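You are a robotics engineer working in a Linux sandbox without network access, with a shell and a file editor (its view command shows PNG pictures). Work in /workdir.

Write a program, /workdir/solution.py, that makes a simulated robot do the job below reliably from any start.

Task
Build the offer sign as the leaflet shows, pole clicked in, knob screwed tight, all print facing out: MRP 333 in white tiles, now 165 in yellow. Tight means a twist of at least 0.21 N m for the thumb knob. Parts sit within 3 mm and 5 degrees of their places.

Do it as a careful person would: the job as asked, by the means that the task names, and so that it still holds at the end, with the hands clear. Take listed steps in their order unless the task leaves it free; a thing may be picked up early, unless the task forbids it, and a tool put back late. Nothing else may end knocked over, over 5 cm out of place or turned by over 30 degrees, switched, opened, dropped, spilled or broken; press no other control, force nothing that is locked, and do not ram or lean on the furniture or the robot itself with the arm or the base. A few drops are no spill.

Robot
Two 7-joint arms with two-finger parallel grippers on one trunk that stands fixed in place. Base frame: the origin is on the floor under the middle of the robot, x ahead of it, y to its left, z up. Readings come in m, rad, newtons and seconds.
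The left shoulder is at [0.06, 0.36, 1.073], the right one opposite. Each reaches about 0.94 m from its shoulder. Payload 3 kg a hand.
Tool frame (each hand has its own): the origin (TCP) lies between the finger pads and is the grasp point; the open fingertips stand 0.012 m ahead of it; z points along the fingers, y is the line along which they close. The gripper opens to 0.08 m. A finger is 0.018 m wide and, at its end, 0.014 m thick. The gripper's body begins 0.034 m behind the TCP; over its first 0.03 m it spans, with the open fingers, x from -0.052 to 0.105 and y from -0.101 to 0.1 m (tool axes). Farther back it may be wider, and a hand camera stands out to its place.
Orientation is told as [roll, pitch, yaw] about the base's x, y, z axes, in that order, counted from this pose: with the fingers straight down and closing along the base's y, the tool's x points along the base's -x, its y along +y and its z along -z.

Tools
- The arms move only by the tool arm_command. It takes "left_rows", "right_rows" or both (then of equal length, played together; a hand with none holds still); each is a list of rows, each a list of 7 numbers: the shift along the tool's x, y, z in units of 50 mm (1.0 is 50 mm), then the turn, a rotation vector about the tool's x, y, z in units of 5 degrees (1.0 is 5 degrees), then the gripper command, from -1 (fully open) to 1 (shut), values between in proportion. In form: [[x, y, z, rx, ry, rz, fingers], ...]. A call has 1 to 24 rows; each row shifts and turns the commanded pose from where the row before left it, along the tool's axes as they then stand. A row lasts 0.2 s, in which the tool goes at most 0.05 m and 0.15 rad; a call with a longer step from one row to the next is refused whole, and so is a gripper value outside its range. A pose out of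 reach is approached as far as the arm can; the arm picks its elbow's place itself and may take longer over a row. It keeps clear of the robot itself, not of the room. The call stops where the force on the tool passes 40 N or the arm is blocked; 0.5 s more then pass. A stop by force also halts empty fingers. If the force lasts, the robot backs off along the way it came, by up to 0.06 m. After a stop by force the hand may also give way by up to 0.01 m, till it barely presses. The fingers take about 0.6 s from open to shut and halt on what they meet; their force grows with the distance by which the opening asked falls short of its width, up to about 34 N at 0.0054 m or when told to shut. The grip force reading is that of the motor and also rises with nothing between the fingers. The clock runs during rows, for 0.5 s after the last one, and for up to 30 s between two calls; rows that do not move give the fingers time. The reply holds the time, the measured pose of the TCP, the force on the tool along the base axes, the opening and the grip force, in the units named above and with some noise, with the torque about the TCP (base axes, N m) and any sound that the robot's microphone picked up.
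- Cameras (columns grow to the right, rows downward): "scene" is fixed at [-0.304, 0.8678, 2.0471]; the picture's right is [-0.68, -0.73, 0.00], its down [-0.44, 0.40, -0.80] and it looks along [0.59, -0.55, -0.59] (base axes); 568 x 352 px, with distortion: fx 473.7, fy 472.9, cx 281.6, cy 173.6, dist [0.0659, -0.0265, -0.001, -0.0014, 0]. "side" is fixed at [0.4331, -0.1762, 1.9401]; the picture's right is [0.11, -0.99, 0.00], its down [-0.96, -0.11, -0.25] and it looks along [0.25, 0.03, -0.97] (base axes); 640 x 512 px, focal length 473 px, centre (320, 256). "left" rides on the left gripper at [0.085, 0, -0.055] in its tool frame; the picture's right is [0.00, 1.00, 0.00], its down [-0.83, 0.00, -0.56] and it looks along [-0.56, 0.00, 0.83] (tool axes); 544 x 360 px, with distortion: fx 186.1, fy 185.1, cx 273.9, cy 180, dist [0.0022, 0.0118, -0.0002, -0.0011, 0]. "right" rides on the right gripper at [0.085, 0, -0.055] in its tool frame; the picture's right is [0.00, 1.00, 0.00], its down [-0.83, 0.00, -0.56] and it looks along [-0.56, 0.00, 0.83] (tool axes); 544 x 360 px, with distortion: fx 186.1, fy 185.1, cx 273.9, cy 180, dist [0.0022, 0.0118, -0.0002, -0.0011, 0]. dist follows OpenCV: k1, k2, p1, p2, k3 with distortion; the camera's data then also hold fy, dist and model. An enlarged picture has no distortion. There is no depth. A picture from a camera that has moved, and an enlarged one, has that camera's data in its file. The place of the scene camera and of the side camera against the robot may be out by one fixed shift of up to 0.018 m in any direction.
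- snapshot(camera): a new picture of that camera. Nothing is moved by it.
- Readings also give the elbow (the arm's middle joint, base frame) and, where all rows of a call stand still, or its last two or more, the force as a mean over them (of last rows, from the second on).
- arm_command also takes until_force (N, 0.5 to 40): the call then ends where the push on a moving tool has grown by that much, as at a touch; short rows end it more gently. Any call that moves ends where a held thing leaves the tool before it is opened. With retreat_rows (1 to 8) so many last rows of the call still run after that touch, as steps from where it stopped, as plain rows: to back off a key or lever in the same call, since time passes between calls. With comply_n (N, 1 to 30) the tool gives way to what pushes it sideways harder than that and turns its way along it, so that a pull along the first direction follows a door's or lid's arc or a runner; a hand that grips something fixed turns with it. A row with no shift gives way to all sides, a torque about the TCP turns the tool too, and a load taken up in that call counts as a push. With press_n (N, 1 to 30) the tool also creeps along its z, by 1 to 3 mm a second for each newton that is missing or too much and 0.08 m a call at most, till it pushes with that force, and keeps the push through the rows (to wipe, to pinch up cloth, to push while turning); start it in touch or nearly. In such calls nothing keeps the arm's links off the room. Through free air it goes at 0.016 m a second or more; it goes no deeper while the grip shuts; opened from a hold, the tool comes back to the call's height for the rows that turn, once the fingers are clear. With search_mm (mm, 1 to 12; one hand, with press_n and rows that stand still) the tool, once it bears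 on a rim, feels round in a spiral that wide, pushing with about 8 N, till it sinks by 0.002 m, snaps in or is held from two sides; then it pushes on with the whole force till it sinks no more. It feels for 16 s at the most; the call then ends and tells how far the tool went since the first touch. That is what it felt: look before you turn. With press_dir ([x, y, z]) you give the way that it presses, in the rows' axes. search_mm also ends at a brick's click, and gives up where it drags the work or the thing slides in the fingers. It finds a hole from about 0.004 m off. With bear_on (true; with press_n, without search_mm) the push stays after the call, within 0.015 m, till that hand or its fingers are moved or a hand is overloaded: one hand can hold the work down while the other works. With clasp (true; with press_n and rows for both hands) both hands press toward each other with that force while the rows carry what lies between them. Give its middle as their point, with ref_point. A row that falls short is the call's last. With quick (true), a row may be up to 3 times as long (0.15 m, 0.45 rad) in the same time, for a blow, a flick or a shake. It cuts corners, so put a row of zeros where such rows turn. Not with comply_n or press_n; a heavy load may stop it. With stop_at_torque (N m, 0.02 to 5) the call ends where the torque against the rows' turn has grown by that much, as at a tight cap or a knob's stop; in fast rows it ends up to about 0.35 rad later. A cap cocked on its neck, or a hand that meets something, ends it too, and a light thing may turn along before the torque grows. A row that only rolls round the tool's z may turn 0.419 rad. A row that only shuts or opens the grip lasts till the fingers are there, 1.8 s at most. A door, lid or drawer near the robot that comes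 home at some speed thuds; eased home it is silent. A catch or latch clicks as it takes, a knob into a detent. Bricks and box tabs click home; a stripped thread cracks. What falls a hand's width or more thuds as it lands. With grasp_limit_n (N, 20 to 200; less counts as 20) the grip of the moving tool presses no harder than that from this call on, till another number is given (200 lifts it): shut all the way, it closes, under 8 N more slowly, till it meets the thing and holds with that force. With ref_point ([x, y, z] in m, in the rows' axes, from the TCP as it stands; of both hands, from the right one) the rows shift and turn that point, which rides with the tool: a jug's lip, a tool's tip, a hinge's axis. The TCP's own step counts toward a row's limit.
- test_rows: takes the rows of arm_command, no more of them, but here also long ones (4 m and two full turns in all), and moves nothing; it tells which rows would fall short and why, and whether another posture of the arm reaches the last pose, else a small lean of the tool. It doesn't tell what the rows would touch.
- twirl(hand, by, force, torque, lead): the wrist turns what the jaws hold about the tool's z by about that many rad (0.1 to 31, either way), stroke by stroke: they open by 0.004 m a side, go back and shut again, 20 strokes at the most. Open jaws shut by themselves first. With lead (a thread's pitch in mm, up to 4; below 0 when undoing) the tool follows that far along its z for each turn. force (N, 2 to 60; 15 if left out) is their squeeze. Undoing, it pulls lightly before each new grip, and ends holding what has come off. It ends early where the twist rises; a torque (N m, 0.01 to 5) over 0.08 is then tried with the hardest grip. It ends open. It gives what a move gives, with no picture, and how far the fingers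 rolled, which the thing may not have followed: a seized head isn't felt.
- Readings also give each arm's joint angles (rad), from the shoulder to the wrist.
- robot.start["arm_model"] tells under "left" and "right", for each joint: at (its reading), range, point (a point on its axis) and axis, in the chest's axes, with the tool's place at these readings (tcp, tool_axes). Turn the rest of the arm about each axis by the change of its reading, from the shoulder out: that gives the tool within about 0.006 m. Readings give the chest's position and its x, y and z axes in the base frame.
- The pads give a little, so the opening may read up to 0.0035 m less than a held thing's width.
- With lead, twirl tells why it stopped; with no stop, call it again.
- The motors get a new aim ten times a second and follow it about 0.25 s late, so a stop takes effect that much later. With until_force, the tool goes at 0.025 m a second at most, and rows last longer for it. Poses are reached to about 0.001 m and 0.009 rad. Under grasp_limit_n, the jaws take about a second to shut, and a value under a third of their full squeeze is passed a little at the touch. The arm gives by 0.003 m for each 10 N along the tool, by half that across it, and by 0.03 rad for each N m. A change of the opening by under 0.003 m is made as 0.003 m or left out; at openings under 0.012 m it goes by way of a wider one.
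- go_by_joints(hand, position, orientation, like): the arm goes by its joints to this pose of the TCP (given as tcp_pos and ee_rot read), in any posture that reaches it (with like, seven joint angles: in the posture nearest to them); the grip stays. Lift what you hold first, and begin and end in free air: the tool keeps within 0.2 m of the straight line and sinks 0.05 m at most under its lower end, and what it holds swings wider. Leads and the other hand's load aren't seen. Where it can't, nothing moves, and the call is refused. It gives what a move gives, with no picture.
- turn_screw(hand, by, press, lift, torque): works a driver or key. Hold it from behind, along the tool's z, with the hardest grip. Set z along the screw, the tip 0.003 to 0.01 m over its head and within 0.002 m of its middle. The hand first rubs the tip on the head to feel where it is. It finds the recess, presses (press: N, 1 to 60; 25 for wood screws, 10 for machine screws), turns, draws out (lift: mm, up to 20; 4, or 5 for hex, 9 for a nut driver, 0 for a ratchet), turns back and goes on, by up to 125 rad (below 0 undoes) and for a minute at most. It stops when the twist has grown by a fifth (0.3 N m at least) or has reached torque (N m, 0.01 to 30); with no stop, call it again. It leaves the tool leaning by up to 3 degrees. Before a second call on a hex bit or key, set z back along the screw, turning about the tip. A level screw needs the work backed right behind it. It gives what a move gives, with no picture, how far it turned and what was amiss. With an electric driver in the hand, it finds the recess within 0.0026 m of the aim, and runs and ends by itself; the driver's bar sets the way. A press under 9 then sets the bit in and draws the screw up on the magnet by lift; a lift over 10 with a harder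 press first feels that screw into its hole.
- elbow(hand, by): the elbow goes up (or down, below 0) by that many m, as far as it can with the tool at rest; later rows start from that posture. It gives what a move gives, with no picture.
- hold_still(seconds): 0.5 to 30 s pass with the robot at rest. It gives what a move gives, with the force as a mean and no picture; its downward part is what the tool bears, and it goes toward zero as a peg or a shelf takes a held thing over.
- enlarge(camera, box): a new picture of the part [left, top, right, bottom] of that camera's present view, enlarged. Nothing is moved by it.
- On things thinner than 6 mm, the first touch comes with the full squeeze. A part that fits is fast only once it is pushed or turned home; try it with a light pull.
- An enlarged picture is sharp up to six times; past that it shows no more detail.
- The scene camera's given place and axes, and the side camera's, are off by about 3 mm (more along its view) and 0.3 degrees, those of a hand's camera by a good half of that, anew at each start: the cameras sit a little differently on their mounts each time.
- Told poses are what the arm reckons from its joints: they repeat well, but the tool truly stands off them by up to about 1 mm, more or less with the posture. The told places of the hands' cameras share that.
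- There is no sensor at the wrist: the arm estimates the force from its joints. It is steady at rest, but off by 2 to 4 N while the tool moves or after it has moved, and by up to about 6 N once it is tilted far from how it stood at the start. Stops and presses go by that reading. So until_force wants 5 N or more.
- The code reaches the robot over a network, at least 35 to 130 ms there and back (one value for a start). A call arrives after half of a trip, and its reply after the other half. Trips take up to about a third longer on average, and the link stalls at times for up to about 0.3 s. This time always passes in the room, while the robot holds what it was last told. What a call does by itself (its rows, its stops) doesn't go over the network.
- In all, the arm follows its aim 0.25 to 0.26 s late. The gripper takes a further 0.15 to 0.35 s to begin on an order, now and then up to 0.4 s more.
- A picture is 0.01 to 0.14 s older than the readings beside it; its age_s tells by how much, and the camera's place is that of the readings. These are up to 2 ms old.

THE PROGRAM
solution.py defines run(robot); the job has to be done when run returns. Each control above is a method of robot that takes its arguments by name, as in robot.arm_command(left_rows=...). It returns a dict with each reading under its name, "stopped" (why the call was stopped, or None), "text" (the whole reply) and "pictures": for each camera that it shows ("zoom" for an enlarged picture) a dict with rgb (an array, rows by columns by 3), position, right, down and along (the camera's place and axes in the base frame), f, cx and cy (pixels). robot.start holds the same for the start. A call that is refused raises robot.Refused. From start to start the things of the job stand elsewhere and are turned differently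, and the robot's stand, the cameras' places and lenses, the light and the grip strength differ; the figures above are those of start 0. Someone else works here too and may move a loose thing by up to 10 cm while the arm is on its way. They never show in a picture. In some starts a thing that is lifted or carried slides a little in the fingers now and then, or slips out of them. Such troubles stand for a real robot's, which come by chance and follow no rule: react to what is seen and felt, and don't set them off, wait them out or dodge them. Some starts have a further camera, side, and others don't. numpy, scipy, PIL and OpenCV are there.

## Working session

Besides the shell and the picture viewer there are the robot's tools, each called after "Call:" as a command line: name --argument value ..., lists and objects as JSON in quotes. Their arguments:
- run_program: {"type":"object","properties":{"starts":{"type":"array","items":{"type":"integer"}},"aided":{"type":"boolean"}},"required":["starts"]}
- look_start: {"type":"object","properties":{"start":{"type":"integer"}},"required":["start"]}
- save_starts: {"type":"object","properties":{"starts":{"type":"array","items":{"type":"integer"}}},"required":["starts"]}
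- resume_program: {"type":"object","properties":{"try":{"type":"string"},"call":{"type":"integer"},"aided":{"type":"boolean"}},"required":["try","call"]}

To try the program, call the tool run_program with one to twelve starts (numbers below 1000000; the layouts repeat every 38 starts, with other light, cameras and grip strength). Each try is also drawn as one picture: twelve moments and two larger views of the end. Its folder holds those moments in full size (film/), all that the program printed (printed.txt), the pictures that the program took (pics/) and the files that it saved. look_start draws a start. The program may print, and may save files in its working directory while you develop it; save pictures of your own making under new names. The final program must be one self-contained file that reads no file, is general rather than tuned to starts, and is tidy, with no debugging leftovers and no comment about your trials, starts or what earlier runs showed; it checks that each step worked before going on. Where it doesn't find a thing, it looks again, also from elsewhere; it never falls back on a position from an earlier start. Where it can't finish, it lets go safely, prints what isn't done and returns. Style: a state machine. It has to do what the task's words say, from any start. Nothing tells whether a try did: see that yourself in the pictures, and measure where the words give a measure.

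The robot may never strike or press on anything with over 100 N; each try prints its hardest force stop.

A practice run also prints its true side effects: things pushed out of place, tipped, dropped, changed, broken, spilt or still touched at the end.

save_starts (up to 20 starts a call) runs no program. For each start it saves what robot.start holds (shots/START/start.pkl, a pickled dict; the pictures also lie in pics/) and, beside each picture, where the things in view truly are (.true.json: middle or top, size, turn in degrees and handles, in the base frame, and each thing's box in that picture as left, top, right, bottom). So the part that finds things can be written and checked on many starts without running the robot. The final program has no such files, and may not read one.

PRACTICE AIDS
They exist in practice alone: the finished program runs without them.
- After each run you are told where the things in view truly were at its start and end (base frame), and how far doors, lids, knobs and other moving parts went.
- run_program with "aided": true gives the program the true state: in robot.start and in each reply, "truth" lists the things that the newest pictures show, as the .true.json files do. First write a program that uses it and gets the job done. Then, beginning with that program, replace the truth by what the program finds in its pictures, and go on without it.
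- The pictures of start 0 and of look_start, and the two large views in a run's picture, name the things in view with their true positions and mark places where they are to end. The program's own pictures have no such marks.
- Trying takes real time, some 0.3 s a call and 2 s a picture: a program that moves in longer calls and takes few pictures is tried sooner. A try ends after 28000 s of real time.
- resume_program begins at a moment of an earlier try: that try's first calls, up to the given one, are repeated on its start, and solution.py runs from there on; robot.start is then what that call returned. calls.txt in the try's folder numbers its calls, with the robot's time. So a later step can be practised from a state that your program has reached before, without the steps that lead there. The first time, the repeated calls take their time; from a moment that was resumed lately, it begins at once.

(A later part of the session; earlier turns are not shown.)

```bash
cd /workdir && cat src/45_digits.py src/50_arm.py
```

```text
# ---------------------------------------------------------------------------
# The digits on the tiles.
# ---------------------------------------------------------------------------

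DIGITS = "1235678"
GLYPHS = np.array([list(word) for word in """
    ########## ...####... ..######.. #########. ...#####.. ########## ..######..
    ########## .########. .########. #########. .########. ########## .########.
    ########## .########. ########## #########. .########. ########## .###..###.
    ...####### ####..#### .##...#### ###....... ###....##. ......#### ####..####
    ...####### ......#### ......#### ###....... ###....... .....####. .###..###.
    ...####### ......###. .....####. ########.. ###.####.. .....####. .########.
    ...####### .....####. ....####.. #########. #########. ....####.. .########.
    ...####### .....###.. ....#####. ####..#### ########## ....####.. .########.
    ...####### ....###... ......#### ......#### ####...### ...####... ####..####
    ...####### ...####... ......#### ......#### ####...### ...####... ###....###
    ...####### .#####.... ####..#### ####..#### ####..#### ..####.... ####..####
    ...####### #########. ########## #########. .######### ..####.... ##########
    ...####### ########## .########. .########. .########. .#####.... .########.
    ...####### ########## ..######.. ..#####... ...####... .####..... ..#####...
""".split()]).reshape(14, len(DIGITS), 10).transpose(1, 0, 2) == "#"


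def read_digit(shape, pose, view):
    """The digit on the front of a tile, or None."""
    right, _, top = shape.corners.max(axis=0) / MM
    x, z = np.meshgrid(np.arange(2.5 - right, right - 2.5, 0.4), np.arange(top - 1.5, SLOT_DEPTH + 1.5, -0.4))
    pixels = view.project(carry(pose, np.stack([x, np.full_like(x, -2), z], axis=-1) * MM))[0]
    if not view.inside(pixels, 0).all():
        return None
    face = cv2.GaussianBlur(view.sample(view.rgb[..., 1].astype(np.float32), pixels), (0, 0), 1.0)
    face /= cv2.morphologyEx(face, cv2.MORPH_CLOSE, np.ones((35, 35))) + 1
    dark = np.percentile(face, 5)
    count, labels, boxes, _ = cv2.connectedComponentsWithStats((face < (dark + 1) / 2).astype(np.uint8))
    if count < 2 or dark > 0.7:
        return None
    largest = 1 + np.argmax(boxes[1:, cv2.CC_STAT_AREA])
    left, upper, width, height = boxes[largest, :4]
    ink = (labels == largest)[upper:upper + height, left:left + width].astype(np.float32)
    ink = cv2.resize(ink, (10, 14), interpolation=cv2.INTER_AREA)
    misfits = np.abs(GLYPHS - ink).mean(axis=(1, 2))
    return DIGITS[np.argmin(misfits)] if misfits.min() < 0.2 and height > 0.6 * len(face) else None


# ---------------------------------------------------------------------------
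# The arms: reach, motion, grip and the hands' cameras.
# ---------------------------------------------------------------------------

class Setback(Exception):
    """A step did not go as it should."""


class NoWay(Setback):
    """An arm cannot get to where it is wanted."""


DOWN = np.diag([-1.0, 1.0, -1.0, 1.0])
FULL_OPENING = 0.08
STIFFNESS = 2000.0
SIGHT = 20 * DEG
WRIST_LENGTH, WRIST_OFFSET, UPPER_ARM, FOREARM = 0.207, 0.088, 0.3266, 0.3928
TWIST_MIDDLE, TWIST_RANGE = 45 * DEG, 155 * DEG


def camera_pose(picture):
    pose = shift(*picture["position"])
    pose[:3, :3] = Rotation.from_matrix(np.c_[picture["right"], picture["down"], picture["along"]]).as_matrix()
    return pose


def swing_of(pose):
    """Rotation vector that swings the fingers from straight down to where they point."""
    return unit(np.cross(-EZ, pose[:3, 2])) * math.acos(min(1.0, max(-1.0, -pose[2, 2])))


class Arm:
    def __init__(self, robot, side):
        start = robot.start
        self.robot, self.side = robot, side
        self.handedness = 1 if side == "left" else -1
        self.shoulder = np.array(start["chest position"]) + np.array(start["arm_model"][side]["point"][0])
        self.heard = []
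        self.read(start)
        self.aim, self.opening = self.pose, FULL_OPENING
        picture = start["pictures"][side]
        self.told_mount = self.mount = invert(self.pose) @ camera_pose(picture)
        self.focal, self.centre = picture["f"], np.array([picture["cx"], picture["cy"]])
        self.picture_size = np.array(picture["rgb"].shape[1::-1])
        self.white = (1.0, 1.0, 1.0)
        self.rest = shift(0.38, self.handedness * 0.5, 1.16) @ DOWN

    def read(self, reply):
        side = self.side
        self.pose = shift(*reply[side + "_tcp_pos"]) @ DOWN
        self.pose[:3, :3] = Rotation.from_euler("xyz", reply[side + "_ee_rot"]).as_matrix() @ DOWN[:3, :3]
        self.gap, self.force = reply[side + "_finger_gap"], np.array(reply[side + "_wrist_force"])
        self.heard += [line for line in reply.get("text", "").splitlines() if line.startswith("heard")]
        return reply

    def call(self, control, **arguments):
        try:
            return getattr(self.robot, control)(**arguments)
        except self.robot.Refused as refusal:
            raise Setback(f"{control} was refused: {refusal}") from None

    # Reach

    def wrist(self, pose):
        """The wrist's two joints: the one on the tool's axis, and the one that the forearm holds."""
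        roll = carry(pose, (0, 0, -WRIST_LENGTH))
        out = roll - self.shoulder
        return roll, roll - WRIST_OFFSET * unit(out - pose[:3, 2] * (out @ pose[:3, 2]))

    def spare_reach(self, pose):
        return UPPER_ARM + FOREARM - float(np.linalg.norm(self.wrist(pose)[1] - self.shoulder))

    def bearing(self, pose):
        out = carry(pose, (0, 0, -WRIST_LENGTH)) - self.shoulder
        return math.atan2(out[1], out[0])

    def twist(self, pose):
        """How far the last joint stands from the middle of its range."""
        upright = turn(-swing_of(pose)) @ pose @ DOWN
        yaw = math.atan2(upright[1, 0], upright[0, 0])
        return wrapped(yaw - self.bearing(pose) + self.handedness * TWIST_MIDDLE)

    def reaches(self, pose, spare=0.012):
        return self.spare_reach(pose) > spare and abs(self.twist(pose)) < TWIST_RANGE

    def within_reach(self, pose, spare=0.02):
        """The pose, drawn level toward the shoulder as far as need be."""
        inward = unit((self.shoulder - pose[:3, 3]) * (1, 1, 0))
        for _ in range(6):
            pose = nudged(pose, inward * max(spare - self.spare_reach(pose), 0))
        return pose

    def forearm(self, pose):
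        """Points on the middle line of the wrist and the forearm."""
        roll, bend = self.wrist(pose)
        span = min(float(np.linalg.norm(bend - self.shoulder)), UPPER_ARM + FOREARM - 1e-4)
        out = unit(bend - self.shoulder)
        along = (UPPER_ARM ** 2 - FOREARM ** 2 + span ** 2) / (2 * span)
        elbow = self.shoulder + out * along + unit(EZ - out * out[2]) * math.sqrt(max(UPPER_ARM ** 2 - along ** 2, 0))
        return np.array([roll, *(bend + (elbow - bend) * share for share in (0, 0.2, 0.4, 0.6))])

    # Motion

    def turning(self, start, end):
        """A bound on the angle that the tool turns through on its way."""
        yaws = [self.twist(pose) + self.bearing(pose) for pose in (start, end)]
        swing = float(np.linalg.norm(swing_of(end) - swing_of(start)))
        return swing + abs(yaws[1] - yaws[0]) + 0.3 * abs(self.bearing(end) - self.bearing(start))

    def path(self, start, end, shares):
        """Poses on the straight way; the tool turns the way round that its last joint allows."""
        swings, twists = (swing_of(start), swing_of(end)), (self.twist(start), self.twist(end))
        poses = []
        for share in shares:
            pose = shift(*start[:3, 3] + (end[:3, 3] - start[:3, 3]) * share)
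            pose = pose @ turn(swings[0] + (swings[1] - swings[0]) * share)
            twist = twists[0] + (twists[1] - twists[0]) * share
            poses.append(pose @ turn(EZ, twist - self.twist(pose @ DOWN)) @ DOWN)
        return poses

    def follow(self, poses, **options):
        """Runs through the poses, one in each row, and gives the last reply."""
        grip = 1 - 2 * self.opening / FULL_OPENING
        for first in range(0, len(poses), 24):
            batch = poses[first:first + 24]
            steps = [invert(start) @ end for start, end in zip([self.aim, *batch], batch)]
            rows = [[*step[:3, 3] / 0.05, *rotation_between(np.eye(4), step) / (5 * DEG), grip] for step in steps]
            reply = self.read(self.call("arm_command", **{self.side + "_rows": np.array(rows).tolist()}, **options))
            self.aim = batch[-1]
            if reply["stopped"] or distance(self.aim, self.pose) > 2 * MM or angle_between(self.aim, self.pose) > DEG:
                self.aim = self.pose
            if reply["stopped"]:
                break
        return reply

    def move(self, *goals, stride=0.04, **options):
        """Goes by straight lines from goal to goal, easing in and out."""
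        poses = []
        for start, end in zip((self.aim, *goals), goals):
            rows = max(distance(start, end) / stride, self.turning(start, end) / 0.125)
            speeds = np.ones(math.ceil(rows + 1e-9))
            if rows > 1.5 and stride > 0.01:
                speeds = np.r_[0.5, np.ones(math.ceil(rows - 1)), 0.5]
            poses += self.path(start, end, np.cumsum(speeds) / speeds.sum())
        return self.follow(poses, **options)

    def go(self, *goals, **options):
        """A move through free air; it has to arrive."""
        for way in (goals, goals[-1:]):
            reply = self.move(*way, **options)
            if reply["stopped"]:
                raise Setback(f"the {self.side} arm was stopped: {reply['stopped']}")
            if distance(self.pose, goals[-1]) < 4 * MM and angle_between(self.pose, goals[-1]) < 2.5 * DEG:
                return
        raise NoWay(f"the {self.side} arm fell short")

    def creep(self, move, force=None, stride=0.004, **options):
        """Shifts the tool slowly.  With a force it stops at a touch; gives whether it did."""
        rows = math.ceil(np.linalg.norm(move) / stride + 1e-9)
        poses = [nudged(self.aim, np.array(move) * (row + 1) / rows) for row in range(rows)]
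        return bool(self.follow(poses, **({"until_force": force} if force else {}), **options)["stopped"])

    def settle(self, goal, point=(0, 0, 0), within=0.35 * MM):
        """Trims the pose until the point, given in tool axes, is where the goal puts it."""
        for _ in range(5):
            rotation = rotation_between(self.pose, goal)
            askew = np.linalg.norm(rotation) > 0.6 * DEG
            if not askew and np.linalg.norm(carry(goal, point) - carry(self.pose, point)) < within:
                break
            rotation = rotation * askew
            miss = carry(goal, point) - carry(nudged(self.pose, rotation=rotation), point)
            self.go(nudged(self.aim, miss, rotation), stride=0.008)

    def press(self, force, **options):
        """Presses straight down with so many newtons and keeps the push."""
        self.follow([self.aim] * 10, press_n=force, press_dir=(self.pose[:3, :3].T @ -EZ).tolist(), **options)

    def ease(self):
        """Takes back the push that the tool bears down with."""
        for _ in range(3):
            if self.force[2] < 5:
                break
            self.follow([raised(self.aim, self.force[2] / STIFFNESS)])
        self.aim = self.pose

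    def rise(self, height=0.028):
        self.go(self.within_reach(raised(self.aim, height), 0.003), stride=0.012)

    def set_opening(self, opening):
        if opening != self.opening:
            self.opening = opening
            self.follow([self.aim])

    def twirl(self, angle, squeeze, torque):
        """Screws in what is between the fingers and ends open.  Gives whether the torque was reached."""
        reply = self.read(self.call("twirl", hand=self.side, by=angle, force=squeeze, torque=torque, lead=THREAD_PITCH))
        self.aim, self.opening = self.pose, self.gap
        return "rose to the torque" in (reply["stopped"] or "")

    # Camera

    def camera(self, pose=None):
        return (self.pose if pose is None else pose) @ self.mount

    def picture(self, left, top, right, bottom):
        """An enlarged View of a part of the camera's picture."""
        box = [int(round(value)) for value in (left, top, right, bottom)]
        picture = self.call("enlarge", camera=self.side, box=box)["pictures"]["zoom"]
        self.pose = camera_pose(picture) @ invert(self.told_mount)
        blockers = [(finger_shape(round(self.gap / MM)), self.pose)]
        return View(picture["rgb"], self.camera(), picture["f"], (picture["cx"], picture["cy"]), blockers, self.white)

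    def viewpoint(self, target, span, slant, yaw):
        """The pose from which the camera, slanted from the upright, has the target so far ahead."""
        pose = turn(EZ, yaw) @ turn(EY, SIGHT - slant) @ DOWN
        return nudged(pose, target - carry(pose, self.mount[:3, 3] + span * np.array([-math.sin(SIGHT), 0, math.cos(SIGHT)])))

    def faces(self, points):
        """Whether most of the points lie within the camera's picture."""
        local = carry(invert(self.camera()), points)
        return np.mean((self.focal * abs(local[:, :2]) < local[:, 2:] * self.picture_size / 2).all(axis=1)) > 0.7

    def look_at(self, points, margin=6 * MM, most=6.0):
        """The closest View that shows the points."""
        local = carry(invert(self.camera()), points)
        depth = np.maximum(local[:, 2:], 0.02)
        pixels, margin = self.centre + self.focal * local[:, :2] / depth, self.focal * margin / depth
        low = np.clip((pixels - margin).min(axis=0), 0, self.picture_size)
        high = np.clip((pixels + margin).max(axis=0), 0, self.picture_size)
        half = self.picture_size / 2 * max(((high - low) / self.picture_size).max(), 1 / most)
        middle = np.clip((low + high) / 2, half, self.picture_size - half)
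        return self.picture(*(middle - half), *(middle + half))

    def calibrate(self):
        """Finds how the camera truly sits on the hand, and its white, from the look of the fingers."""
        marks = finger_marks(self.gap)
        views = [self.look_at(carry(self.pose, half), 9 * MM) for half in np.split(marks.points, 2)]
        for view in views:
            view.blockers = []
        camera = views[0].camera
        match = fit(marks, self.pose, views, freedoms(camera, (3, 3, 5), (0.3, 0.3, 0.3)), pivot=camera[:3, 3], tries=20)
        if match.score < 0.6:
            return False
        self.mount = invert(match.pose) @ camera
        backs = [[(8.8 * MM, side * (self.gap / 2 + 12 * MM), z * MM) for z in range(-3, 7)] for side in (-1, 1)]
        white = np.median([view.sample(view.rgb, view.project(carry(match.pose, back))[0])
                           for view, back in zip(views, backs)], axis=(0, 1))
        self.white = np.maximum(white, 40) / 190
        return True
```

```bash
cd /workdir && cat src/60_world.py src/65_grips.py
```

```text
# ---------------------------------------------------------------------------
# The world as it is believed to be, and free ways through it.
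# ---------------------------------------------------------------------------

SAFE_GAP, ARM_GAP, FOREARM_RADIUS = 14 * MM, 45 * MM, 0.06


class Thing:
    """Something that stands on its own, sits in a seat of another thing, or is held by an arm."""

    def __init__(self, name, shape):
        self.name, self.shape = name, shape
        self.base = self.seat = self.offset = self.digit = None
        self.sure = self.fast = self.handled = False
        self.misses = 0

    @property
    def root(self):
        return self.base.root if isinstance(self.base, Thing) else self

    @property
    def known(self):
        return self.root.offset is not None

    @property
    def pose(self):
        return self.offset if self.base is None else self.base.pose @ self.offset

    @pose.setter
    def pose(self, pose):
        self.offset = pose if self.base is None else invert(self.base.pose) @ pose

    @property
    def body(self):
        return self.shape, self.pose

    @property
    def corners(self):
        return carry(self.pose, self.shape.corners)

    @property
    def middle(self):
        return carry(self.pose, self.shape.middle)

    @property
    def lift(self):
        """How far it has to be drawn straight up to come free."""
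        return (self.seat.entry if self.seat else 8 * MM) + 5 * MM

    def edges_near(self, point, reach):
        """A few points of those edges that are within reach of the point."""
        points = carry(self.pose, self.shape.points)
        return points[thinned(np.flatnonzero(np.linalg.norm(points - point, axis=1) < reach), 30)]

    def attach(self, base, offset, seat=None):
        self.base, self.offset, self.seat = base, offset, seat
        self.sure, self.fast = True, False

    def lose(self):
        """Keeps the pose only as a hint of where to look."""
        self.attach(None, self.pose)
        self.sure = False


class Seat:
    """A place on a base for a part of one shape, whose tip enters it so many mm above its end."""

    def __init__(self, base, shape, offset, entry, turns=(0,), tip=(0, 0, 0)):
        self.base, self.shape, self.entry, self.tip = base, shape, entry * MM, np.array(tip) * MM
        self.offsets = [offset @ turn(EZ, angle * DEG) for angle in turns]

    @property
    def mouth(self):
        return carry(self.base.pose, carry(self.offsets[0], self.tip) + self.entry * EZ)

    def goal(self, offset):
        """Where the part is to end; a tilt of the base counts only for the place of the mouth."""
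        return righted(self.base.pose, self.mouth) @ offset

    def nearest(self, offset):
        return min(self.offsets, key=lambda each: angle_between(each, offset))

    def misfit(self, offset):
        """How far a part with this offset stands beside its seat, above it, and tilted or turned in it."""
        error = invert(self.nearest(offset)) @ offset
        move = carry(error, self.shape.middle) - self.shape.middle
        angle = tilt_of(error) if self.shape is KNOB else angle_between(np.eye(4), error)
        return math.hypot(*move[:2]), move[2], angle


class World:
    def __init__(self, arms):
        self.arms = arms
        self.station, self.rack = Thing("station", STATION), Thing("tile rack", RACK)
        self.holder, self.foot = Thing("parts holder", HOLDER), Thing("foot", FOOT)
        self.pole, self.frame, self.knob = Thing("pole", POLE), Thing("frame", FRAME), Thing("knob", KNOB)
        self.plate, self.disc = Thing("name plate", PLATE), Thing("disc", DISC)
        self.tiles = [Thing("white tile", WHITE_TILE) for _ in RACK_WHITE]
        self.tiles += [Thing("yellow tile", YELLOW_TILE) for _ in RACK_YELLOW]
        self.things = [self.station, self.rack, self.holder, self.foot, self.pole, self.frame, self.knob,
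                       self.plate, self.disc, *self.tiles]
        self.stores = []
        for tile, place in zip(self.tiles, RACK_WHITE + RACK_YELLOW):
            self.store(tile, Seat(self.rack, tile.shape, at(place), SLOT_DEPTH, (0, 180)))
        self.store(self.plate, Seat(self.holder, PLATE, at(HOLDER_PLATE), SLOT_DEPTH, (0, 180)))
        self.store(self.disc, Seat(self.holder, DISC, at(HOLDER_DISC), SLOT_DEPTH, (0, 180)))
        self.store(self.pole, Seat(self.holder, POLE, at(HOLDER_POLE), 30.0, QUARTERS))

    def store(self, part, seat):
        self.stores.append(seat)
        part.attach(seat.base, seat.offsets[0], seat)

    def bare_place(self, shape, pose):
        """A place on the table, as a seat."""
        return Seat(self.station, shape, invert(self.station.pose) @ pose, 0.0, TWELFTHS if shape is KNOB else (0,))

    def set_in(self, part, seat, offset):
        if seat.base is self.station:
            part.attach(None, seat.goal(offset))
        else:
            part.attach(seat.base, seat.offsets[0] if part is self.pole else offset, seat)

    def true_up(self):
        """Takes each part to sit true in its seat.  The foot follows what was last seen of the frame on it."""
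        if self.frame.root is self.foot:
            place = carry(self.frame.pose, np.array(KNOB_ON_FRAME) * MM)
            self.foot.pose = standing((*place[:2], self.foot.pose[2, 3]), heading_of(self.frame.pose))
        for thing in self.things:
            if thing.seat:
                thing.offset = thing.seat.nearest(thing.offset)

    @contextmanager
    def supposing(self):
        """Undoes, on leaving, all that was changed in the world."""
        saved = [dict(vars(thing)) for thing in self.things]
        try:
            yield
        finally:
            for thing, state in zip(self.things, saved):
                vars(thing).update(state)

    def occupant(self, seat):
        return next((thing for thing in self.things if thing.seat is seat), None)

    def load_of(self, arm):
        return next((thing for thing in self.things if thing.base is arm), None)

    def other(self, arm):
        return next(other for other in self.arms if other is not arm)

    def family(self, root):
        return [thing for thing in self.things if thing.root is root]

    def whole(self, root):
        """The shape of a thing together with all that sits in it."""
        shape = Shape()
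        for thing in self.family(root):
            pose, link = np.eye(4), thing
            while link is not root:
                pose, link = link.offset @ pose, link.base
            shape.add(thing.shape, pose)
        return shape

    def bodies(self, *but):
        return [thing.body for thing in self.things if thing.known and thing not in but]

    def table_spots(self, rights, backs):
        """Points of the table top, given in m to the right of and behind the middle of the station."""
        return carry(self.station.pose, [(right, back, 0.0) for right, back in product(rights, backs)])

    def arm_bodies(self, arm, pose, opening, *but):
        load = self.load_of(arm)
        bodies = [(finger_shape(round(opening / MM)), pose), (HAND, pose)]
        return bodies + ([(load.shape, pose @ load.offset)] if load and load not in but else [])

    def lowest(self, arm, pose):
        return min(carry(place, shape.corners)[:, 2].min() for shape, place in self.arm_bodies(arm, pose, arm.gap))

    def room(self, arm, pose, opening, *but):
        """The least clearance of the arm and its load at a pose, up to the safe gap."""
        obstacles = self.bodies(self.load_of(arm), *but)
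        forearm = arm.forearm(pose)
        least = min([shape.nearest(place, forearm, SAFE_GAP + FOREARM_RADIUS) - FOREARM_RADIUS
                     for shape, place in obstacles], default=SAFE_GAP)
        return clearance(self.arm_bodies(arm, pose, opening, *but), obstacles, least)

    def leeway(self, arm, pose, opening):
        """Like room, but the other arm counts too, and has to be given a wider berth."""
        other = self.other(arm)
        hands = self.arm_bodies(arm, pose, opening), self.arm_bodies(other, other.pose, other.gap)
        forearms = arm.forearm(pose), other.forearm(other.pose)
        apart = min(ARM_GAP, np.linalg.norm(forearms[0][:, None] - forearms[1], axis=2).min() - 2 * FOREARM_RADIUS)
        for hand, forearm in zip(hands, forearms[::-1]):
            for shape, place in hand:
                apart = shape.nearest(place, forearm, apart + FOREARM_RADIUS) - FOREARM_RADIUS
        return min(self.room(arm, pose, opening), clearance(*hands, apart) + SAFE_GAP - ARM_GAP)

    def route(self, arm, goal):
        """The poses by which the arm gets to the goal without touching anything."""
        start, opening = arm.aim, max(arm.opening, arm.gap)
        ends = [(pose, self.leeway(arm, pose, opening) - 2 * MM) for pose in (start, goal)]
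        least_spare = min(0.006, arm.spare_reach(start), arm.spare_reach(goal)) - MM

        def free(pose):
            need = min(SAFE_GAP - 2 * MM, *(room + 0.2 * distance(pose, end) for end, room in ends))
            return self.leeway(arm, pose, opening) >= need

        for vias in detours(arm, start, goal):
            poses = []
            for first, second in zip([start, *vias], [*vias, goal]):
                count = math.ceil((distance(first, second) + 0.13 * arm.turning(first, second)) / 0.016 + 1e-9)
                poses += arm.path(first, second, (np.arange(count) + 1) / count)
            if all(arm.spare_reach(pose) > least_spare for pose in poses) and all(
                    free(pose) for first in (2, 0, 1, 3) for pose in poses[first::4]):
                return [*vias, goal]
        raise NoWay(f"the {arm.side} arm has no free way")


def detours(arm, start, goal):
    """Ways from start to goal, the plainest first."""
    yield []
    top = max(start[2, 3], goal[2, 3])
    for back, rise in product((0.0, 0.07, 0.15), (0.0, 0.04, 0.08, 0.13, 0.19)):
        ends = [arm.within_reach(nudged(pose, (-back, 0, top + rise - pose[2, 3]))) for pose in (start, goal)]
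        yield [via for via, end in zip(ends, (start, goal)) if distance(via, end) > 4 * MM]
        if rise and distance(*ends) + 0.13 * arm.turning(*ends) > 0.15:
            halfway = arm.path(*ends, [0.5])[0]
            yield [ends[0], arm.within_reach(nudged(halfway, (-0.12, 0, 0.03))), ends[1]]
    chance = np.random.default_rng(0)
    for _ in range(60):
        yield [arm.within_reach(nudged(pose, chance.uniform((-0.16, -0.1, 0), (0.02, 0.1, 0.2))))
               for pose in (start, goal)]


# ---------------------------------------------------------------------------
# Grips, and the choice of an arm, a grip and a stop on the way for moving a part.
# ---------------------------------------------------------------------------

MOST_LEAN, RELEASE = 61 * DEG, 9 * MM
KNOB_GRASP, KNOB_LOOSE = 21.0, 6.0

# pose: the tool in the part's axes.  short: how far above the end of a seat the part has to be let go.
Grip = namedtuple("Grip", "pose width opening short cost")
# offset: the part's end pose in the axes of the seat's base.
Move = namedtuple("Move", "cost arm part grip seat offset")


def grip(point, spin, lean, width, opening, back=0.0, short=0.0, cost=0.0):
    """With spin 0 the fingers close along the part's x, and the camera and the lean are to its front."""
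    pose = at(point) @ turn(EZ, spin * DEG) @ turn(EX, lean * DEG) @ turn(EZ, math.pi / 2) @ DOWN @ at((0, 0, -back))
    return Grip(pose, width * MM, opening * MM, short * MM, cost)


def edge_grips(width, height, opening):
    """A tile in a row is held by the upper ends of its sides, so that the fingers clear its neighbours."""
    grips = []
    for lean in (28, 21, 35, 42, 49):
        sine, cosine = math.sin(lean * DEG), math.cos(lean * DEG)
        tip = max(5.5 * sine + 12 * cosine, 8.9 * sine + 9.3 * cosine)
        point = (0, 2.5 - 12 * sine, height - 8 + tip)
        grips.append(grip(point, 0, lean, width - 1, opening, short=9.0, cost=(abs(lean - 28) - lean) / 100))
    return grips


def face_grips(point, back=0.0, cost=0.0):
    """A card is pinched by its faces, with the TCP drawn back from the point along the fingers."""
    return [grip(point, spin, lean, 3.5, 16, back, cost=cost + abs(point[0]) / 100)
            for spin in (90, 270) for lean in range(-45, 46, 9)]


def knob_grips():
    """Round its head: from above, from the side of the boss, or with the very tips of the fingers."""
    above = [((0, 0, KNOB_GRASP), lean, 0, 0.0) for lean in (0, 10, 20, 27, 34, 40)]
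    aside = [((0, 0, 17), lean, 2.5, 0.2) for lean in (40, 50)]
    below = [((0, 0, 11), lean, 2.5, 0.2) for lean in (130, 140)]
    tips = [((0, 0, 17), lean, 8, 0.8) for lean in (30, 35, 40, 45)]
    return [grip(point, spin, side * lean, 27.2, 46, back, cost=cost)
            for point, lean, back, cost in above + aside + below + tips for spin in TWELFTHS for side in {1, -1}]


GRIPS = {
    FOOT: [grip((0, 0, 40), spin, lean, 25.5, 50) for spin in (0, 90, 270) for lean in range(-30, 31, 10)],
    POLE: [grip((0, 0, 158), spin, lean, 16, 40) for spin in QUARTERS for lean in range(-40, 41, 10)],
    FRAME: [grip((0, 0, 110), 180, lean, 23.7, 46) for lean in (-17, -9, 0, 10, 20)]
           + [grip((0, 0, 110), 0, lean, 23.7, 46, cost=0.6) for lean in (17, 9, 0, -10, -20)],
    KNOB: knob_grips(),
    YELLOW_TILE: edge_grips(40, 61, 42.7) + face_grips((0, 0, 58), cost=0.5),
    WHITE_TILE: edge_grips(30, 43, 38) + face_grips((0, 0, 42), cost=0.5),
    PLATE: [each for x in (0, 12, -12, 25, -25, -38) for each in face_grips((x, 0, 42))],
    DISC: face_grips((0, 0, 55), back=16),
}


def strain(arm, pose, rise, least_spare=10 * MM):
    """How hard it is for the arm to stand at the pose and to rise from it; infinite if it cannot."""
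    if -pose[2, 2] < math.cos(MOST_LEAN) or abs(pose[2, 1]) > 0.12:
        return math.inf
    spare, twist = min(arm.spare_reach(pose), arm.spare_reach(raised(pose, rise))), abs(arm.twist(pose))
    if spare < least_spare or twist > TWIST_RANGE:
        return math.inf
    return 12 * max(0.04 - spare, 0) + max(twist - TWIST_RANGE + 0.3, 0) + 0.3 * math.acos(min(1.0, -pose[2, 2]))


def roomy(world, arm, part, pose, opening):
    """Whether the hand has room round a part at this pose, and on its way there from above."""
    return all(world.room(arm, raised(pose, rise), opening, part) > 0.4 * MM for rise in (0, 0.012, 0.025))


def takes(world, part, start):
    """The strain, arm and grip of each way within reach to take a part that stands at the start."""
    ways = [(each.cost + strain(arm, start @ each.pose, part.lift, 4 * MM), arm, each)
            for arm, each in product(world.arms, GRIPS[part.shape])]
    return [way for way in ways if way[0] < math.inf]


def direct_move(world, part, start, seat, offsets=None):
    """The easiest move from the start into the seat for which the hand has reach and room, or None."""
    moves = []
    for (taking, arm, each), offset in product(takes(world, part, start), offsets or seat.offsets):
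        goal = seat.base.pose @ offset
        cost = taking + strain(arm, goal @ each.pose, seat.entry + 0.012)
        if cost < math.inf:
            moves.append(Move(cost + 0.05 * angle_between(start, goal), arm, part, each, seat, offset))
    cramped = set()
    for move in sorted(moves, key=lambda move: move.cost):
        _, arm, _, each, _, offset = move
        if (arm, id(each)) in cramped or not roomy(world, arm, part, start @ each.pose, each.opening):
            cramped.add((arm, id(each)))
        elif roomy(world, arm, part, raised(seat.goal(offset), each.short) @ each.pose, each.width + RELEASE):
            return move
    return None


def stops(world, part):
    """Where and how a part can wait to be taken anew: in a free store, or for the knob on the bare table."""
    if part.shape is not KNOB:
        return [(seat, [offset]) for seat in world.stores for offset in seat.offsets
                if seat.shape is part.shape and world.occupant(seat) in (None, part)]
    others = world.bodies(part, world.station)
    spots = world.table_spots(np.arange(0.44, 0.9, 0.04), (-0.07, -0.03, 0.01))
    gaps = np.array([clearance([(KNOB, shift(*spot))], others, 0.07) for spot in spots])
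    best = [spots[index] for index in np.argsort(0.2 * spots[:, 0] - gaps)[:3] if gaps[index] > 0.03]
    upright, _, *lying = ways_to_rest(KNOB)
    seats = [world.bare_place(KNOB, shift(*spot) @ rest) for spot in best for rest in (upright, *lying)]
    return [(seat, seat.offsets) for seat in seats]


def first_leg(world, part, start, seat, legs):
    """The first of so many moves that bring the part into the seat, or None."""
    if legs == 1:
        return direct_move(world, part, start, seat)
    if not any(roomy(world, arm, part, start @ each.pose, each.opening) for _, arm, each in takes(world, part, start)):
        return None
    for stop, offsets in stops(world, part):
        move = direct_move(world, part, start, stop, offsets)
        if move and first_leg(world, part, stop.goal(move.offset), seat, legs - 1):
            return move
    return None


def next_move(world, parts, seat):
    """The move that brings one of the parts into the seat, or to a stop on the way there, or None."""
    for legs in (1, 2, 3) if seat.shape in CARDS else (1, 2):
        moves = [first_leg(world, part, part.pose, seat, legs) for part in parts]
        if any(moves):
            return min(filter(None, moves), key=lambda move: move.cost)
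    return None


def twirl_stand(arms, knob):
    """The arm that best turns a knob whose seat is at this pose, and its upright pose for that."""
    pose = shift(*knob[:3, 3]) @ at((0, 0, KNOB_LOOSE + KNOB_GRASP)) @ DOWN
    arm = max(arms, key=lambda arm: arm.spare_reach(pose))
    return arm, nudged(pose, rotation=-arm.twist(pose) * EZ)


def pressing_stand(world, card):
    """An arm, and its pose with the shut fingertips on the top of a card."""
    top, stands = carry(card.pose, (0, 0, card.shape.corners[:, 2].max())), []
    for arm, each in product(world.arms, GRIPS[card.shape]):
        pose = card.pose @ each.pose
        tips = carry(pose, finger_shape(0).corners)
        pose = nudged(pose, top - tips[tips[:, 2] < tips[:, 2].min() + 0.3 * MM].mean(axis=0))
        stands.append((strain(arm, pose, 0.02, 4 * MM) + distance(arm.pose, pose) + angle_between(arm.pose, pose), arm, pose))
    for cost, arm, pose in sorted(stands, key=lambda stand: stand[0]):
        if cost < math.inf and roomy(world, arm, card, pose, 0.0):
            return arm, pose
    raise NoWay(f"no hand can press the {card.name} home")


def foot_pulls(world):
    """The free level shifts of the foot after which a hand can turn the knob, the best first."""
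    foot, pulls = world.foot, []
    others = world.bodies(world.station, *world.family(foot))
    for pull in product(np.arange(0, -0.13, -0.008), (0, 0.02, -0.02), [0.0]):
        way = [(FOOT, nudged(foot.pose, np.array(pull) * share)) for share in (0.25, 0.5, 0.75, 1)]
        end, length = way[-1][1], float(np.linalg.norm(pull))
        overhang = max(TABLE_FRONT * MM - carry(invert(world.station.pose) @ end, FOOT.corners)[:, 1].min(), 0)
        if not length or overhang < 0.02 and clearance(way, others, 0.01) > 0.007:
            knob = end @ at(POLE_IN_FOOT) @ at(FRAME_ON_POLE) @ at(KNOB_ON_FRAME)
            bother = 13 * length + 0.2 * bool(length) + 4 * abs(pull[1]) + 30 * overhang
            pulls.append((strain(*twirl_stand(world.arms, knob), 0.006) + bother, pull))
    return [np.array(pull) for cost, pull in sorted(pulls) if cost < math.inf]
```

```bash
cd /workdir && cat src/70_eyes.py
```

```text
# ---------------------------------------------------------------------------
# Looking: where to stand, how to find a thing, and how to measure it.
# ---------------------------------------------------------------------------

HINT = 0.16
SURVEY_STANDS = [(0.52, 0.25), (0.47, 0.36), (0.5, 0.17)]
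# How far a thing may stand off its believed pose: mm along, and degrees about, the base axes.
SWAY = {FOOT: ((4, 4, 0.5), (0, 0, 2)), POLE: ((4, 4, 0.7), (0.7, 0.7, 2)), FRAME: ((4, 4, 3), (2, 2, 2)),
        KNOB: ((4, 4, 0.6), (0, 0, 4)), RACK: ((4, 4, 0.5), (0, 0, 1.5)), HOLDER: ((4, 4, 0.5), (0, 0, 1.5)),
        **{shape: ((3, 3, 1), (1, 1, 1.5)) for shape in CARDS}}


def shows(thing, match):
    """Whether a match is good enough.  The large parts have many faint edges."""
    return match.score > (0.28 if thing.shape.size > 0.1 else 0.42)


class Eyes:
    """Keeps the world up to date with what the hands' cameras see."""

    def __init__(self, world):
        self.world, self.arms = world, world.arms

    def park(self, arm):
        if distance(arm.pose, arm.rest) > 0.02:
            arm.go(*self.world.route(arm, arm.rest))

    def travel(self, arm, goal):
        """Takes an arm to a pose, with the other one out of the way."""
        self.park(self.world.other(arm))
        arm.go(*self.world.route(arm, goal))

    def stands(self, arms, points, span, slant, yaw, floor, blockers):
        """Arms and poses from which a camera shows the points, with the hand above the floor; the best first."""
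        world, stands = self.world, []
        target = (points.min(axis=0) + points.max(axis=0)) / 2
        for arm, extra, more_slant, more_yaw in product(arms, (0, 0.06, 0.12), (0, -12, 12, 24), (0, 25, -25, 50, -50)):
            pose = arm.viewpoint(target, span + extra, (slant + more_slant) * DEG, (yaw + more_yaw) * DEG)
            if arm.reaches(pose, 0.015) and world.lowest(arm, pose) > floor:
                eye = arm.camera(pose)[:3, 3]
                covered = np.any([shape.hides(place, eye, points) for shape, place in blockers], axis=0).mean()
                cost = (2 * covered + 4 * extra + abs(more_slant) / 100 + abs(more_yaw) / 200
                        + 0.4 * distance(arm.pose, pose) + 0.5 * bool(world.load_of(arm)))
                stands.append((cost, arm, pose))
        return [stand[1:] for stand in sorted(stands, key=lambda stand: stand[0])]

    def stand_over(self, points, span, slant=32, yaw=0, floor=0.0, hidden=()):
        """Brings a camera to where it shows the points well.  Gives its arm."""
        world = self.world
        for arm, pose in self.stands(self.arms, points, span, slant, yaw, floor, world.bodies(*hidden)):
            if world.room(arm, pose, max(arm.gap, arm.opening)) > SAFE_GAP - MM:
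                self.travel(arm, pose)
                return arm
        raise NoWay("no camera can be brought there")

    def view_of(self, thing):
        """A view of a thing from close by, and of a card's face.  If need be, a camera is brought there."""
        def shows_well(arm):
            sight = carry(invert(thing.pose), arm.camera()[:3, 3]) - thing.shape.middle
            edge_on = thing.shape in CARDS and abs(unit(sight)[1]) < 0.35
            return np.linalg.norm(sight) < 0.4 and arm.faces(thing.corners) and not edge_on

        near = sorted(filter(shows_well, self.arms), key=lambda arm: distance(arm.camera(), thing.pose))
        arm = near[0] if near else self.stand_over(thing.corners, 0.14 + thing.shape.size, 45, hidden=[thing])
        return self.look_past(arm, thing.corners, 0.02)

    def look_past(self, arm, points, margin):
        """A view of the points, in which the other hand may stand."""
        view, other = arm.look_at(points, margin), self.world.other(arm)
        view.blockers += [(finger_shape(round(other.gap / MM)), other.pose), (HAND, other.pose)]
        return view

    def side_view(self, holder, seat):
        """The other camera's view of a held part over its seat, set right by the seat's base; or None.

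        A part can slide only between the pads, so the view is taken along the line on which the fingers close."""
        world = self.world
        arm, part, base = world.other(holder), world.load_of(holder), seat.base
        across = holder.pose[:3, 1] * np.sign(holder.pose[:3, 1] @ (1, -arm.handedness, 0))
        yaw = float(np.clip(math.atan2(across[1], across[0]) / DEG, -65, 65))
        points = np.vstack([part.edges_near(seat.mouth, 0.2 if part is world.pole else 0.08), base.edges_near(seat.mouth, 0.04)])
        blockers = world.bodies(part) + world.arm_bodies(holder, holder.pose, holder.gap)
        stands = [pose for _, pose in self.stands([arm], points, 0.27, 60, yaw, 0.0, blockers)]
        for pose in islice((pose for pose in stands if world.leeway(arm, pose, arm.gap) > SAFE_GAP - MM), 3):
            with suppress(NoWay):
                arm.go(*world.route(arm, pose))
                view = self.look_past(arm, points, 0.02)
                freedom = np.hstack([freedoms(view.camera, (4, 4, 0.5)), freedoms(rotation=(0.5, 0.5, 0.7))])
                match = self.match(base, [view], freedom, seat.mouth)
                if shows(base, match):
                    view.camera = nudged(view.camera, seat.mouth - carry(match.pose @ invert(base.pose), seat.mouth))
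                    return view
        return None

    def sway(self, thing, share=1.0):
        move, rotation = SWAY[thing.shape]
        if thing is self.world.frame and self.world.knob.fast:
            move, rotation = (4, 4, 1.5), (0.5, 0.5, 2)
        return freedoms(np.eye(4), move, rotation) * share

    def match(self, thing, views, freedom, pivot=None):
        world = self.world
        parts = world.family(thing) if thing is world.rack else [thing]
        return fit(world.whole(thing) if parts[1:] else thing.shape, thing.pose, views, freedom, world.bodies(*parts), pivot)

    def measure(self, thing, views, freedom):
        """Fits a thing's pose to the views; gives whether it showed in them."""
        match = self.match(thing, views, freedom)
        if shows(thing, match):
            thing.pose = match.pose
        return shows(thing, match)

    def require(self, thing, views, freedom):
        """Measures a thing.  If it does not show, it or what it sits in has to be looked for."""
        if self.measure(thing, views, freedom):
            thing.misses = 0
            return
        thing.misses += 1
        if thing.misses % 2 == 0 and thing.seat:
            thing.lose()
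        thing.root.sure = False
        raise Setback(f"the {thing.name} is not where it was")

    def observe(self, arm, thing, share=1.0):
        freedom = self.sway(thing, share)
        if thing.shape in CARDS and abs(arm.pose[:3, 1] @ thing.pose[:3, 1]) > 0.7:
            freedom = freedoms(thing.pose, (0.8, 3, 0.6), (1, 0.4, 1.5)) * share
        self.require(thing, [arm.look_at(thing.corners)], freedom)

    def observe_load(self, arm, views):
        """Measures how a part sits between the fingers.  It is taken to have slid only where that shows clearly."""
        part, tool = self.world.load_of(arm), arm.pose
        fit_from = partial(fit, part.shape, views=views, others=self.world.bodies(part), pivot=tool[:3, 3])
        play = 2.5 if views[1:] else 0.8
        held = fit_from(part.pose, freedom=freedoms(tool, (play, 0.6, play), (0.6, 1.2, 0.6)))
        slid = max((fit_from(tool @ turn(EY, angle * DEG) @ part.offset, freedom=freedoms(tool, (7, 0.7, 7), (0.7, 4, 0.7)))
                    for angle in range(-21, 22, 7)), key=lambda match: match.score)
        match = slid if slid.score > held.score + 0.04 else held
        if not shows(part, match):
            raise Setback(f"the {part.name} does not show in the hand")
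        part.pose = match.pose

    def find(self, thing, spots, views):
        """The best match round the spots for a thing with all that sits in it."""
        world = self.world
        levels = (TABLE_TOP,) if thing in (world.rack, world.holder, world.foot) else (TABLE_TOP, HOLDER_TOP, FOOT_TOP)
        return find(world.whole(thing), ways_to_rest(thing.shape, thing.handled), [spot[:2] for spot in spots], views,
                    world.bodies(*world.family(thing)), levels)

    def survey(self):
        """Finds the rack, by it the station, and roughly the other large things."""
        world = self.world
        for x, y in SURVEY_STANDS:
            views = []
            for arm in self.arms:
                arm.go(shift(x, arm.handedness * y, 1.17) @ turn(EY, -15 * DEG) @ DOWN)
                views += [arm.look_at([(ahead, arm.handedness * (y + aside), 0.93) for ahead in (0.55, 0.9)
                                       for aside in band], 0) for band in ((-0.3, 0.03), (-0.03, 0.3))]
            rack = self.find(world.rack, list(product(np.arange(0.5, 0.9, CELL), np.arange(0, 0.56, CELL))), views)
            if rack.score > 1.5 * HINT:
                break
        else:
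            raise Setback("the tile rack is nowhere to be seen")
        world.station.pose = world.rack.pose = rack.pose
        spots = world.table_spots(np.arange(0.2, 0.93, CELL), np.arange(-0.06, 0.27, CELL))
        for thing in (world.holder, world.foot, world.frame):
            match = self.find(thing, spots, views)
            if match.score > HINT:
                thing.pose = match.pose

    def glimpse(self, thing, target, slant, yaw):
        """Looks from afar round a point of the table, and gives the best match."""
        world = self.world
        whole, floor = world.whole(thing), self.floor_over(thing)
        for arm in self.arms:
            if world.lowest(arm, arm.pose) < floor:
                arm.go(*world.route(arm, arm.within_reach(raised(arm.pose, floor - world.lowest(arm, arm.pose)))))
        spots = np.array([(target[0] + x, target[1] + y, HOLDER_TOP) for x, y in product((-CELL, 0, CELL), repeat=2)])
        arm = self.stand_over(spots + 0.015 * EZ, 0.27, slant, yaw, floor, world.family(thing))
        return self.find(thing, spots, [arm.look_at(np.vstack([spots, spots + whole.size * EZ]), 0.03 + whole.size / 3)])

    def floor_over(self, thing):
        """A height above which a hand cannot touch the thing, wherever it stands."""
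        return FOOT_TOP + self.world.whole(thing).corners[:, 2].max() + 0.012

    def confirm(self, thing, pose, slant, yaw):
        """Looks closely at where a thing seems to be.  Gives whether it is there."""
        world = self.world
        family, whole = world.family(thing), world.whole(thing)
        corners = carry(pose, whole.corners)
        arm = self.stand_over(corners, 0.13 + 0.7 * whole.size, slant, yaw, self.floor_over(thing), family)
        match = self.find(thing, [carry(pose, thing.shape.middle)], [arm.look_at(corners, 0.025)])
        if match.score > HINT:
            view = arm.look_at(carry(match.pose, whole.corners))
            match = fit(whole, match.pose, [view], self.sway(thing), world.bodies(*family))
        if shows(thing, match):
            thing.pose, thing.sure = match.pose, True
        return thing.sure

    def look_for(self, thing, target, slant, yaw):
        """Gives whether a thing is found round a point.  If it is gone from where it just was, it is near."""
        with suppress(NoWay):
            for _ in range(2):
                match = self.glimpse(thing, target, slant, yaw)
                if match.score > HINT and self.confirm(thing, match.pose, slant, yaw):
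                    return True
                if match.score < 2 * HINT:
                    break
                target = carry(match.pose, thing.shape.middle)
        return False

    def look_in(self, part, seat):
        """Gives whether a part that was lost sits in this seat."""
        world = self.world
        with world.supposing():
            part.attach(seat.base, seat.offsets[0], seat)
            there = self.measure(part, [self.view_of(part)], freedoms(move=(2, 2, 6), rotation=(2, 2, 2)))
            offset = part.offset
        if there:
            part.attach(seat.base, offset, seat)
        return there

    def hunt(self, thing, most=None):
        """Looks for a thing round where it was, and then all over the table, from several sides."""
        world = self.world
        hint = thing.middle if thing.known else carry(world.station.pose, (0.7, 0.05, 0))
        table = sorted(world.table_spots(np.arange(-0.18, 0.95, 0.22), (-0.02, 0.18)),
                       key=lambda spot: np.linalg.norm(spot - hint))
        sides = ((30, 0), (10, 0), (26, 45), (26, -45))
        looks = [(hint, *side) for side in sides if thing.known]
        looks += [(spot, *side) for spots in (table[:5], table[5:]) for side in sides for spot in spots]
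        return any(self.look_for(thing, *look) for look in looks[:most])

    def read_tiles(self, slant):
        """Reads the digits of the tiles in the rack."""
        world = self.world
        tiles = [tile for tile in world.tiles if tile.base is world.rack]
        arm = self.stand_over(np.vstack([tile.corners for tile in tiles]), 0.22, slant, hidden=world.family(world.rack))
        for shape in TILES:
            row = [tile for tile in tiles if tile.shape is shape]
            view = arm.look_at(np.vstack([tile.corners for tile in row]))
            for tile in row:
                match = self.match(tile, [view], self.sway(tile, 0.6))
                if shows(tile, match):
                    tile.digit = read_digit(shape, match.pose, view) or tile.digit
```

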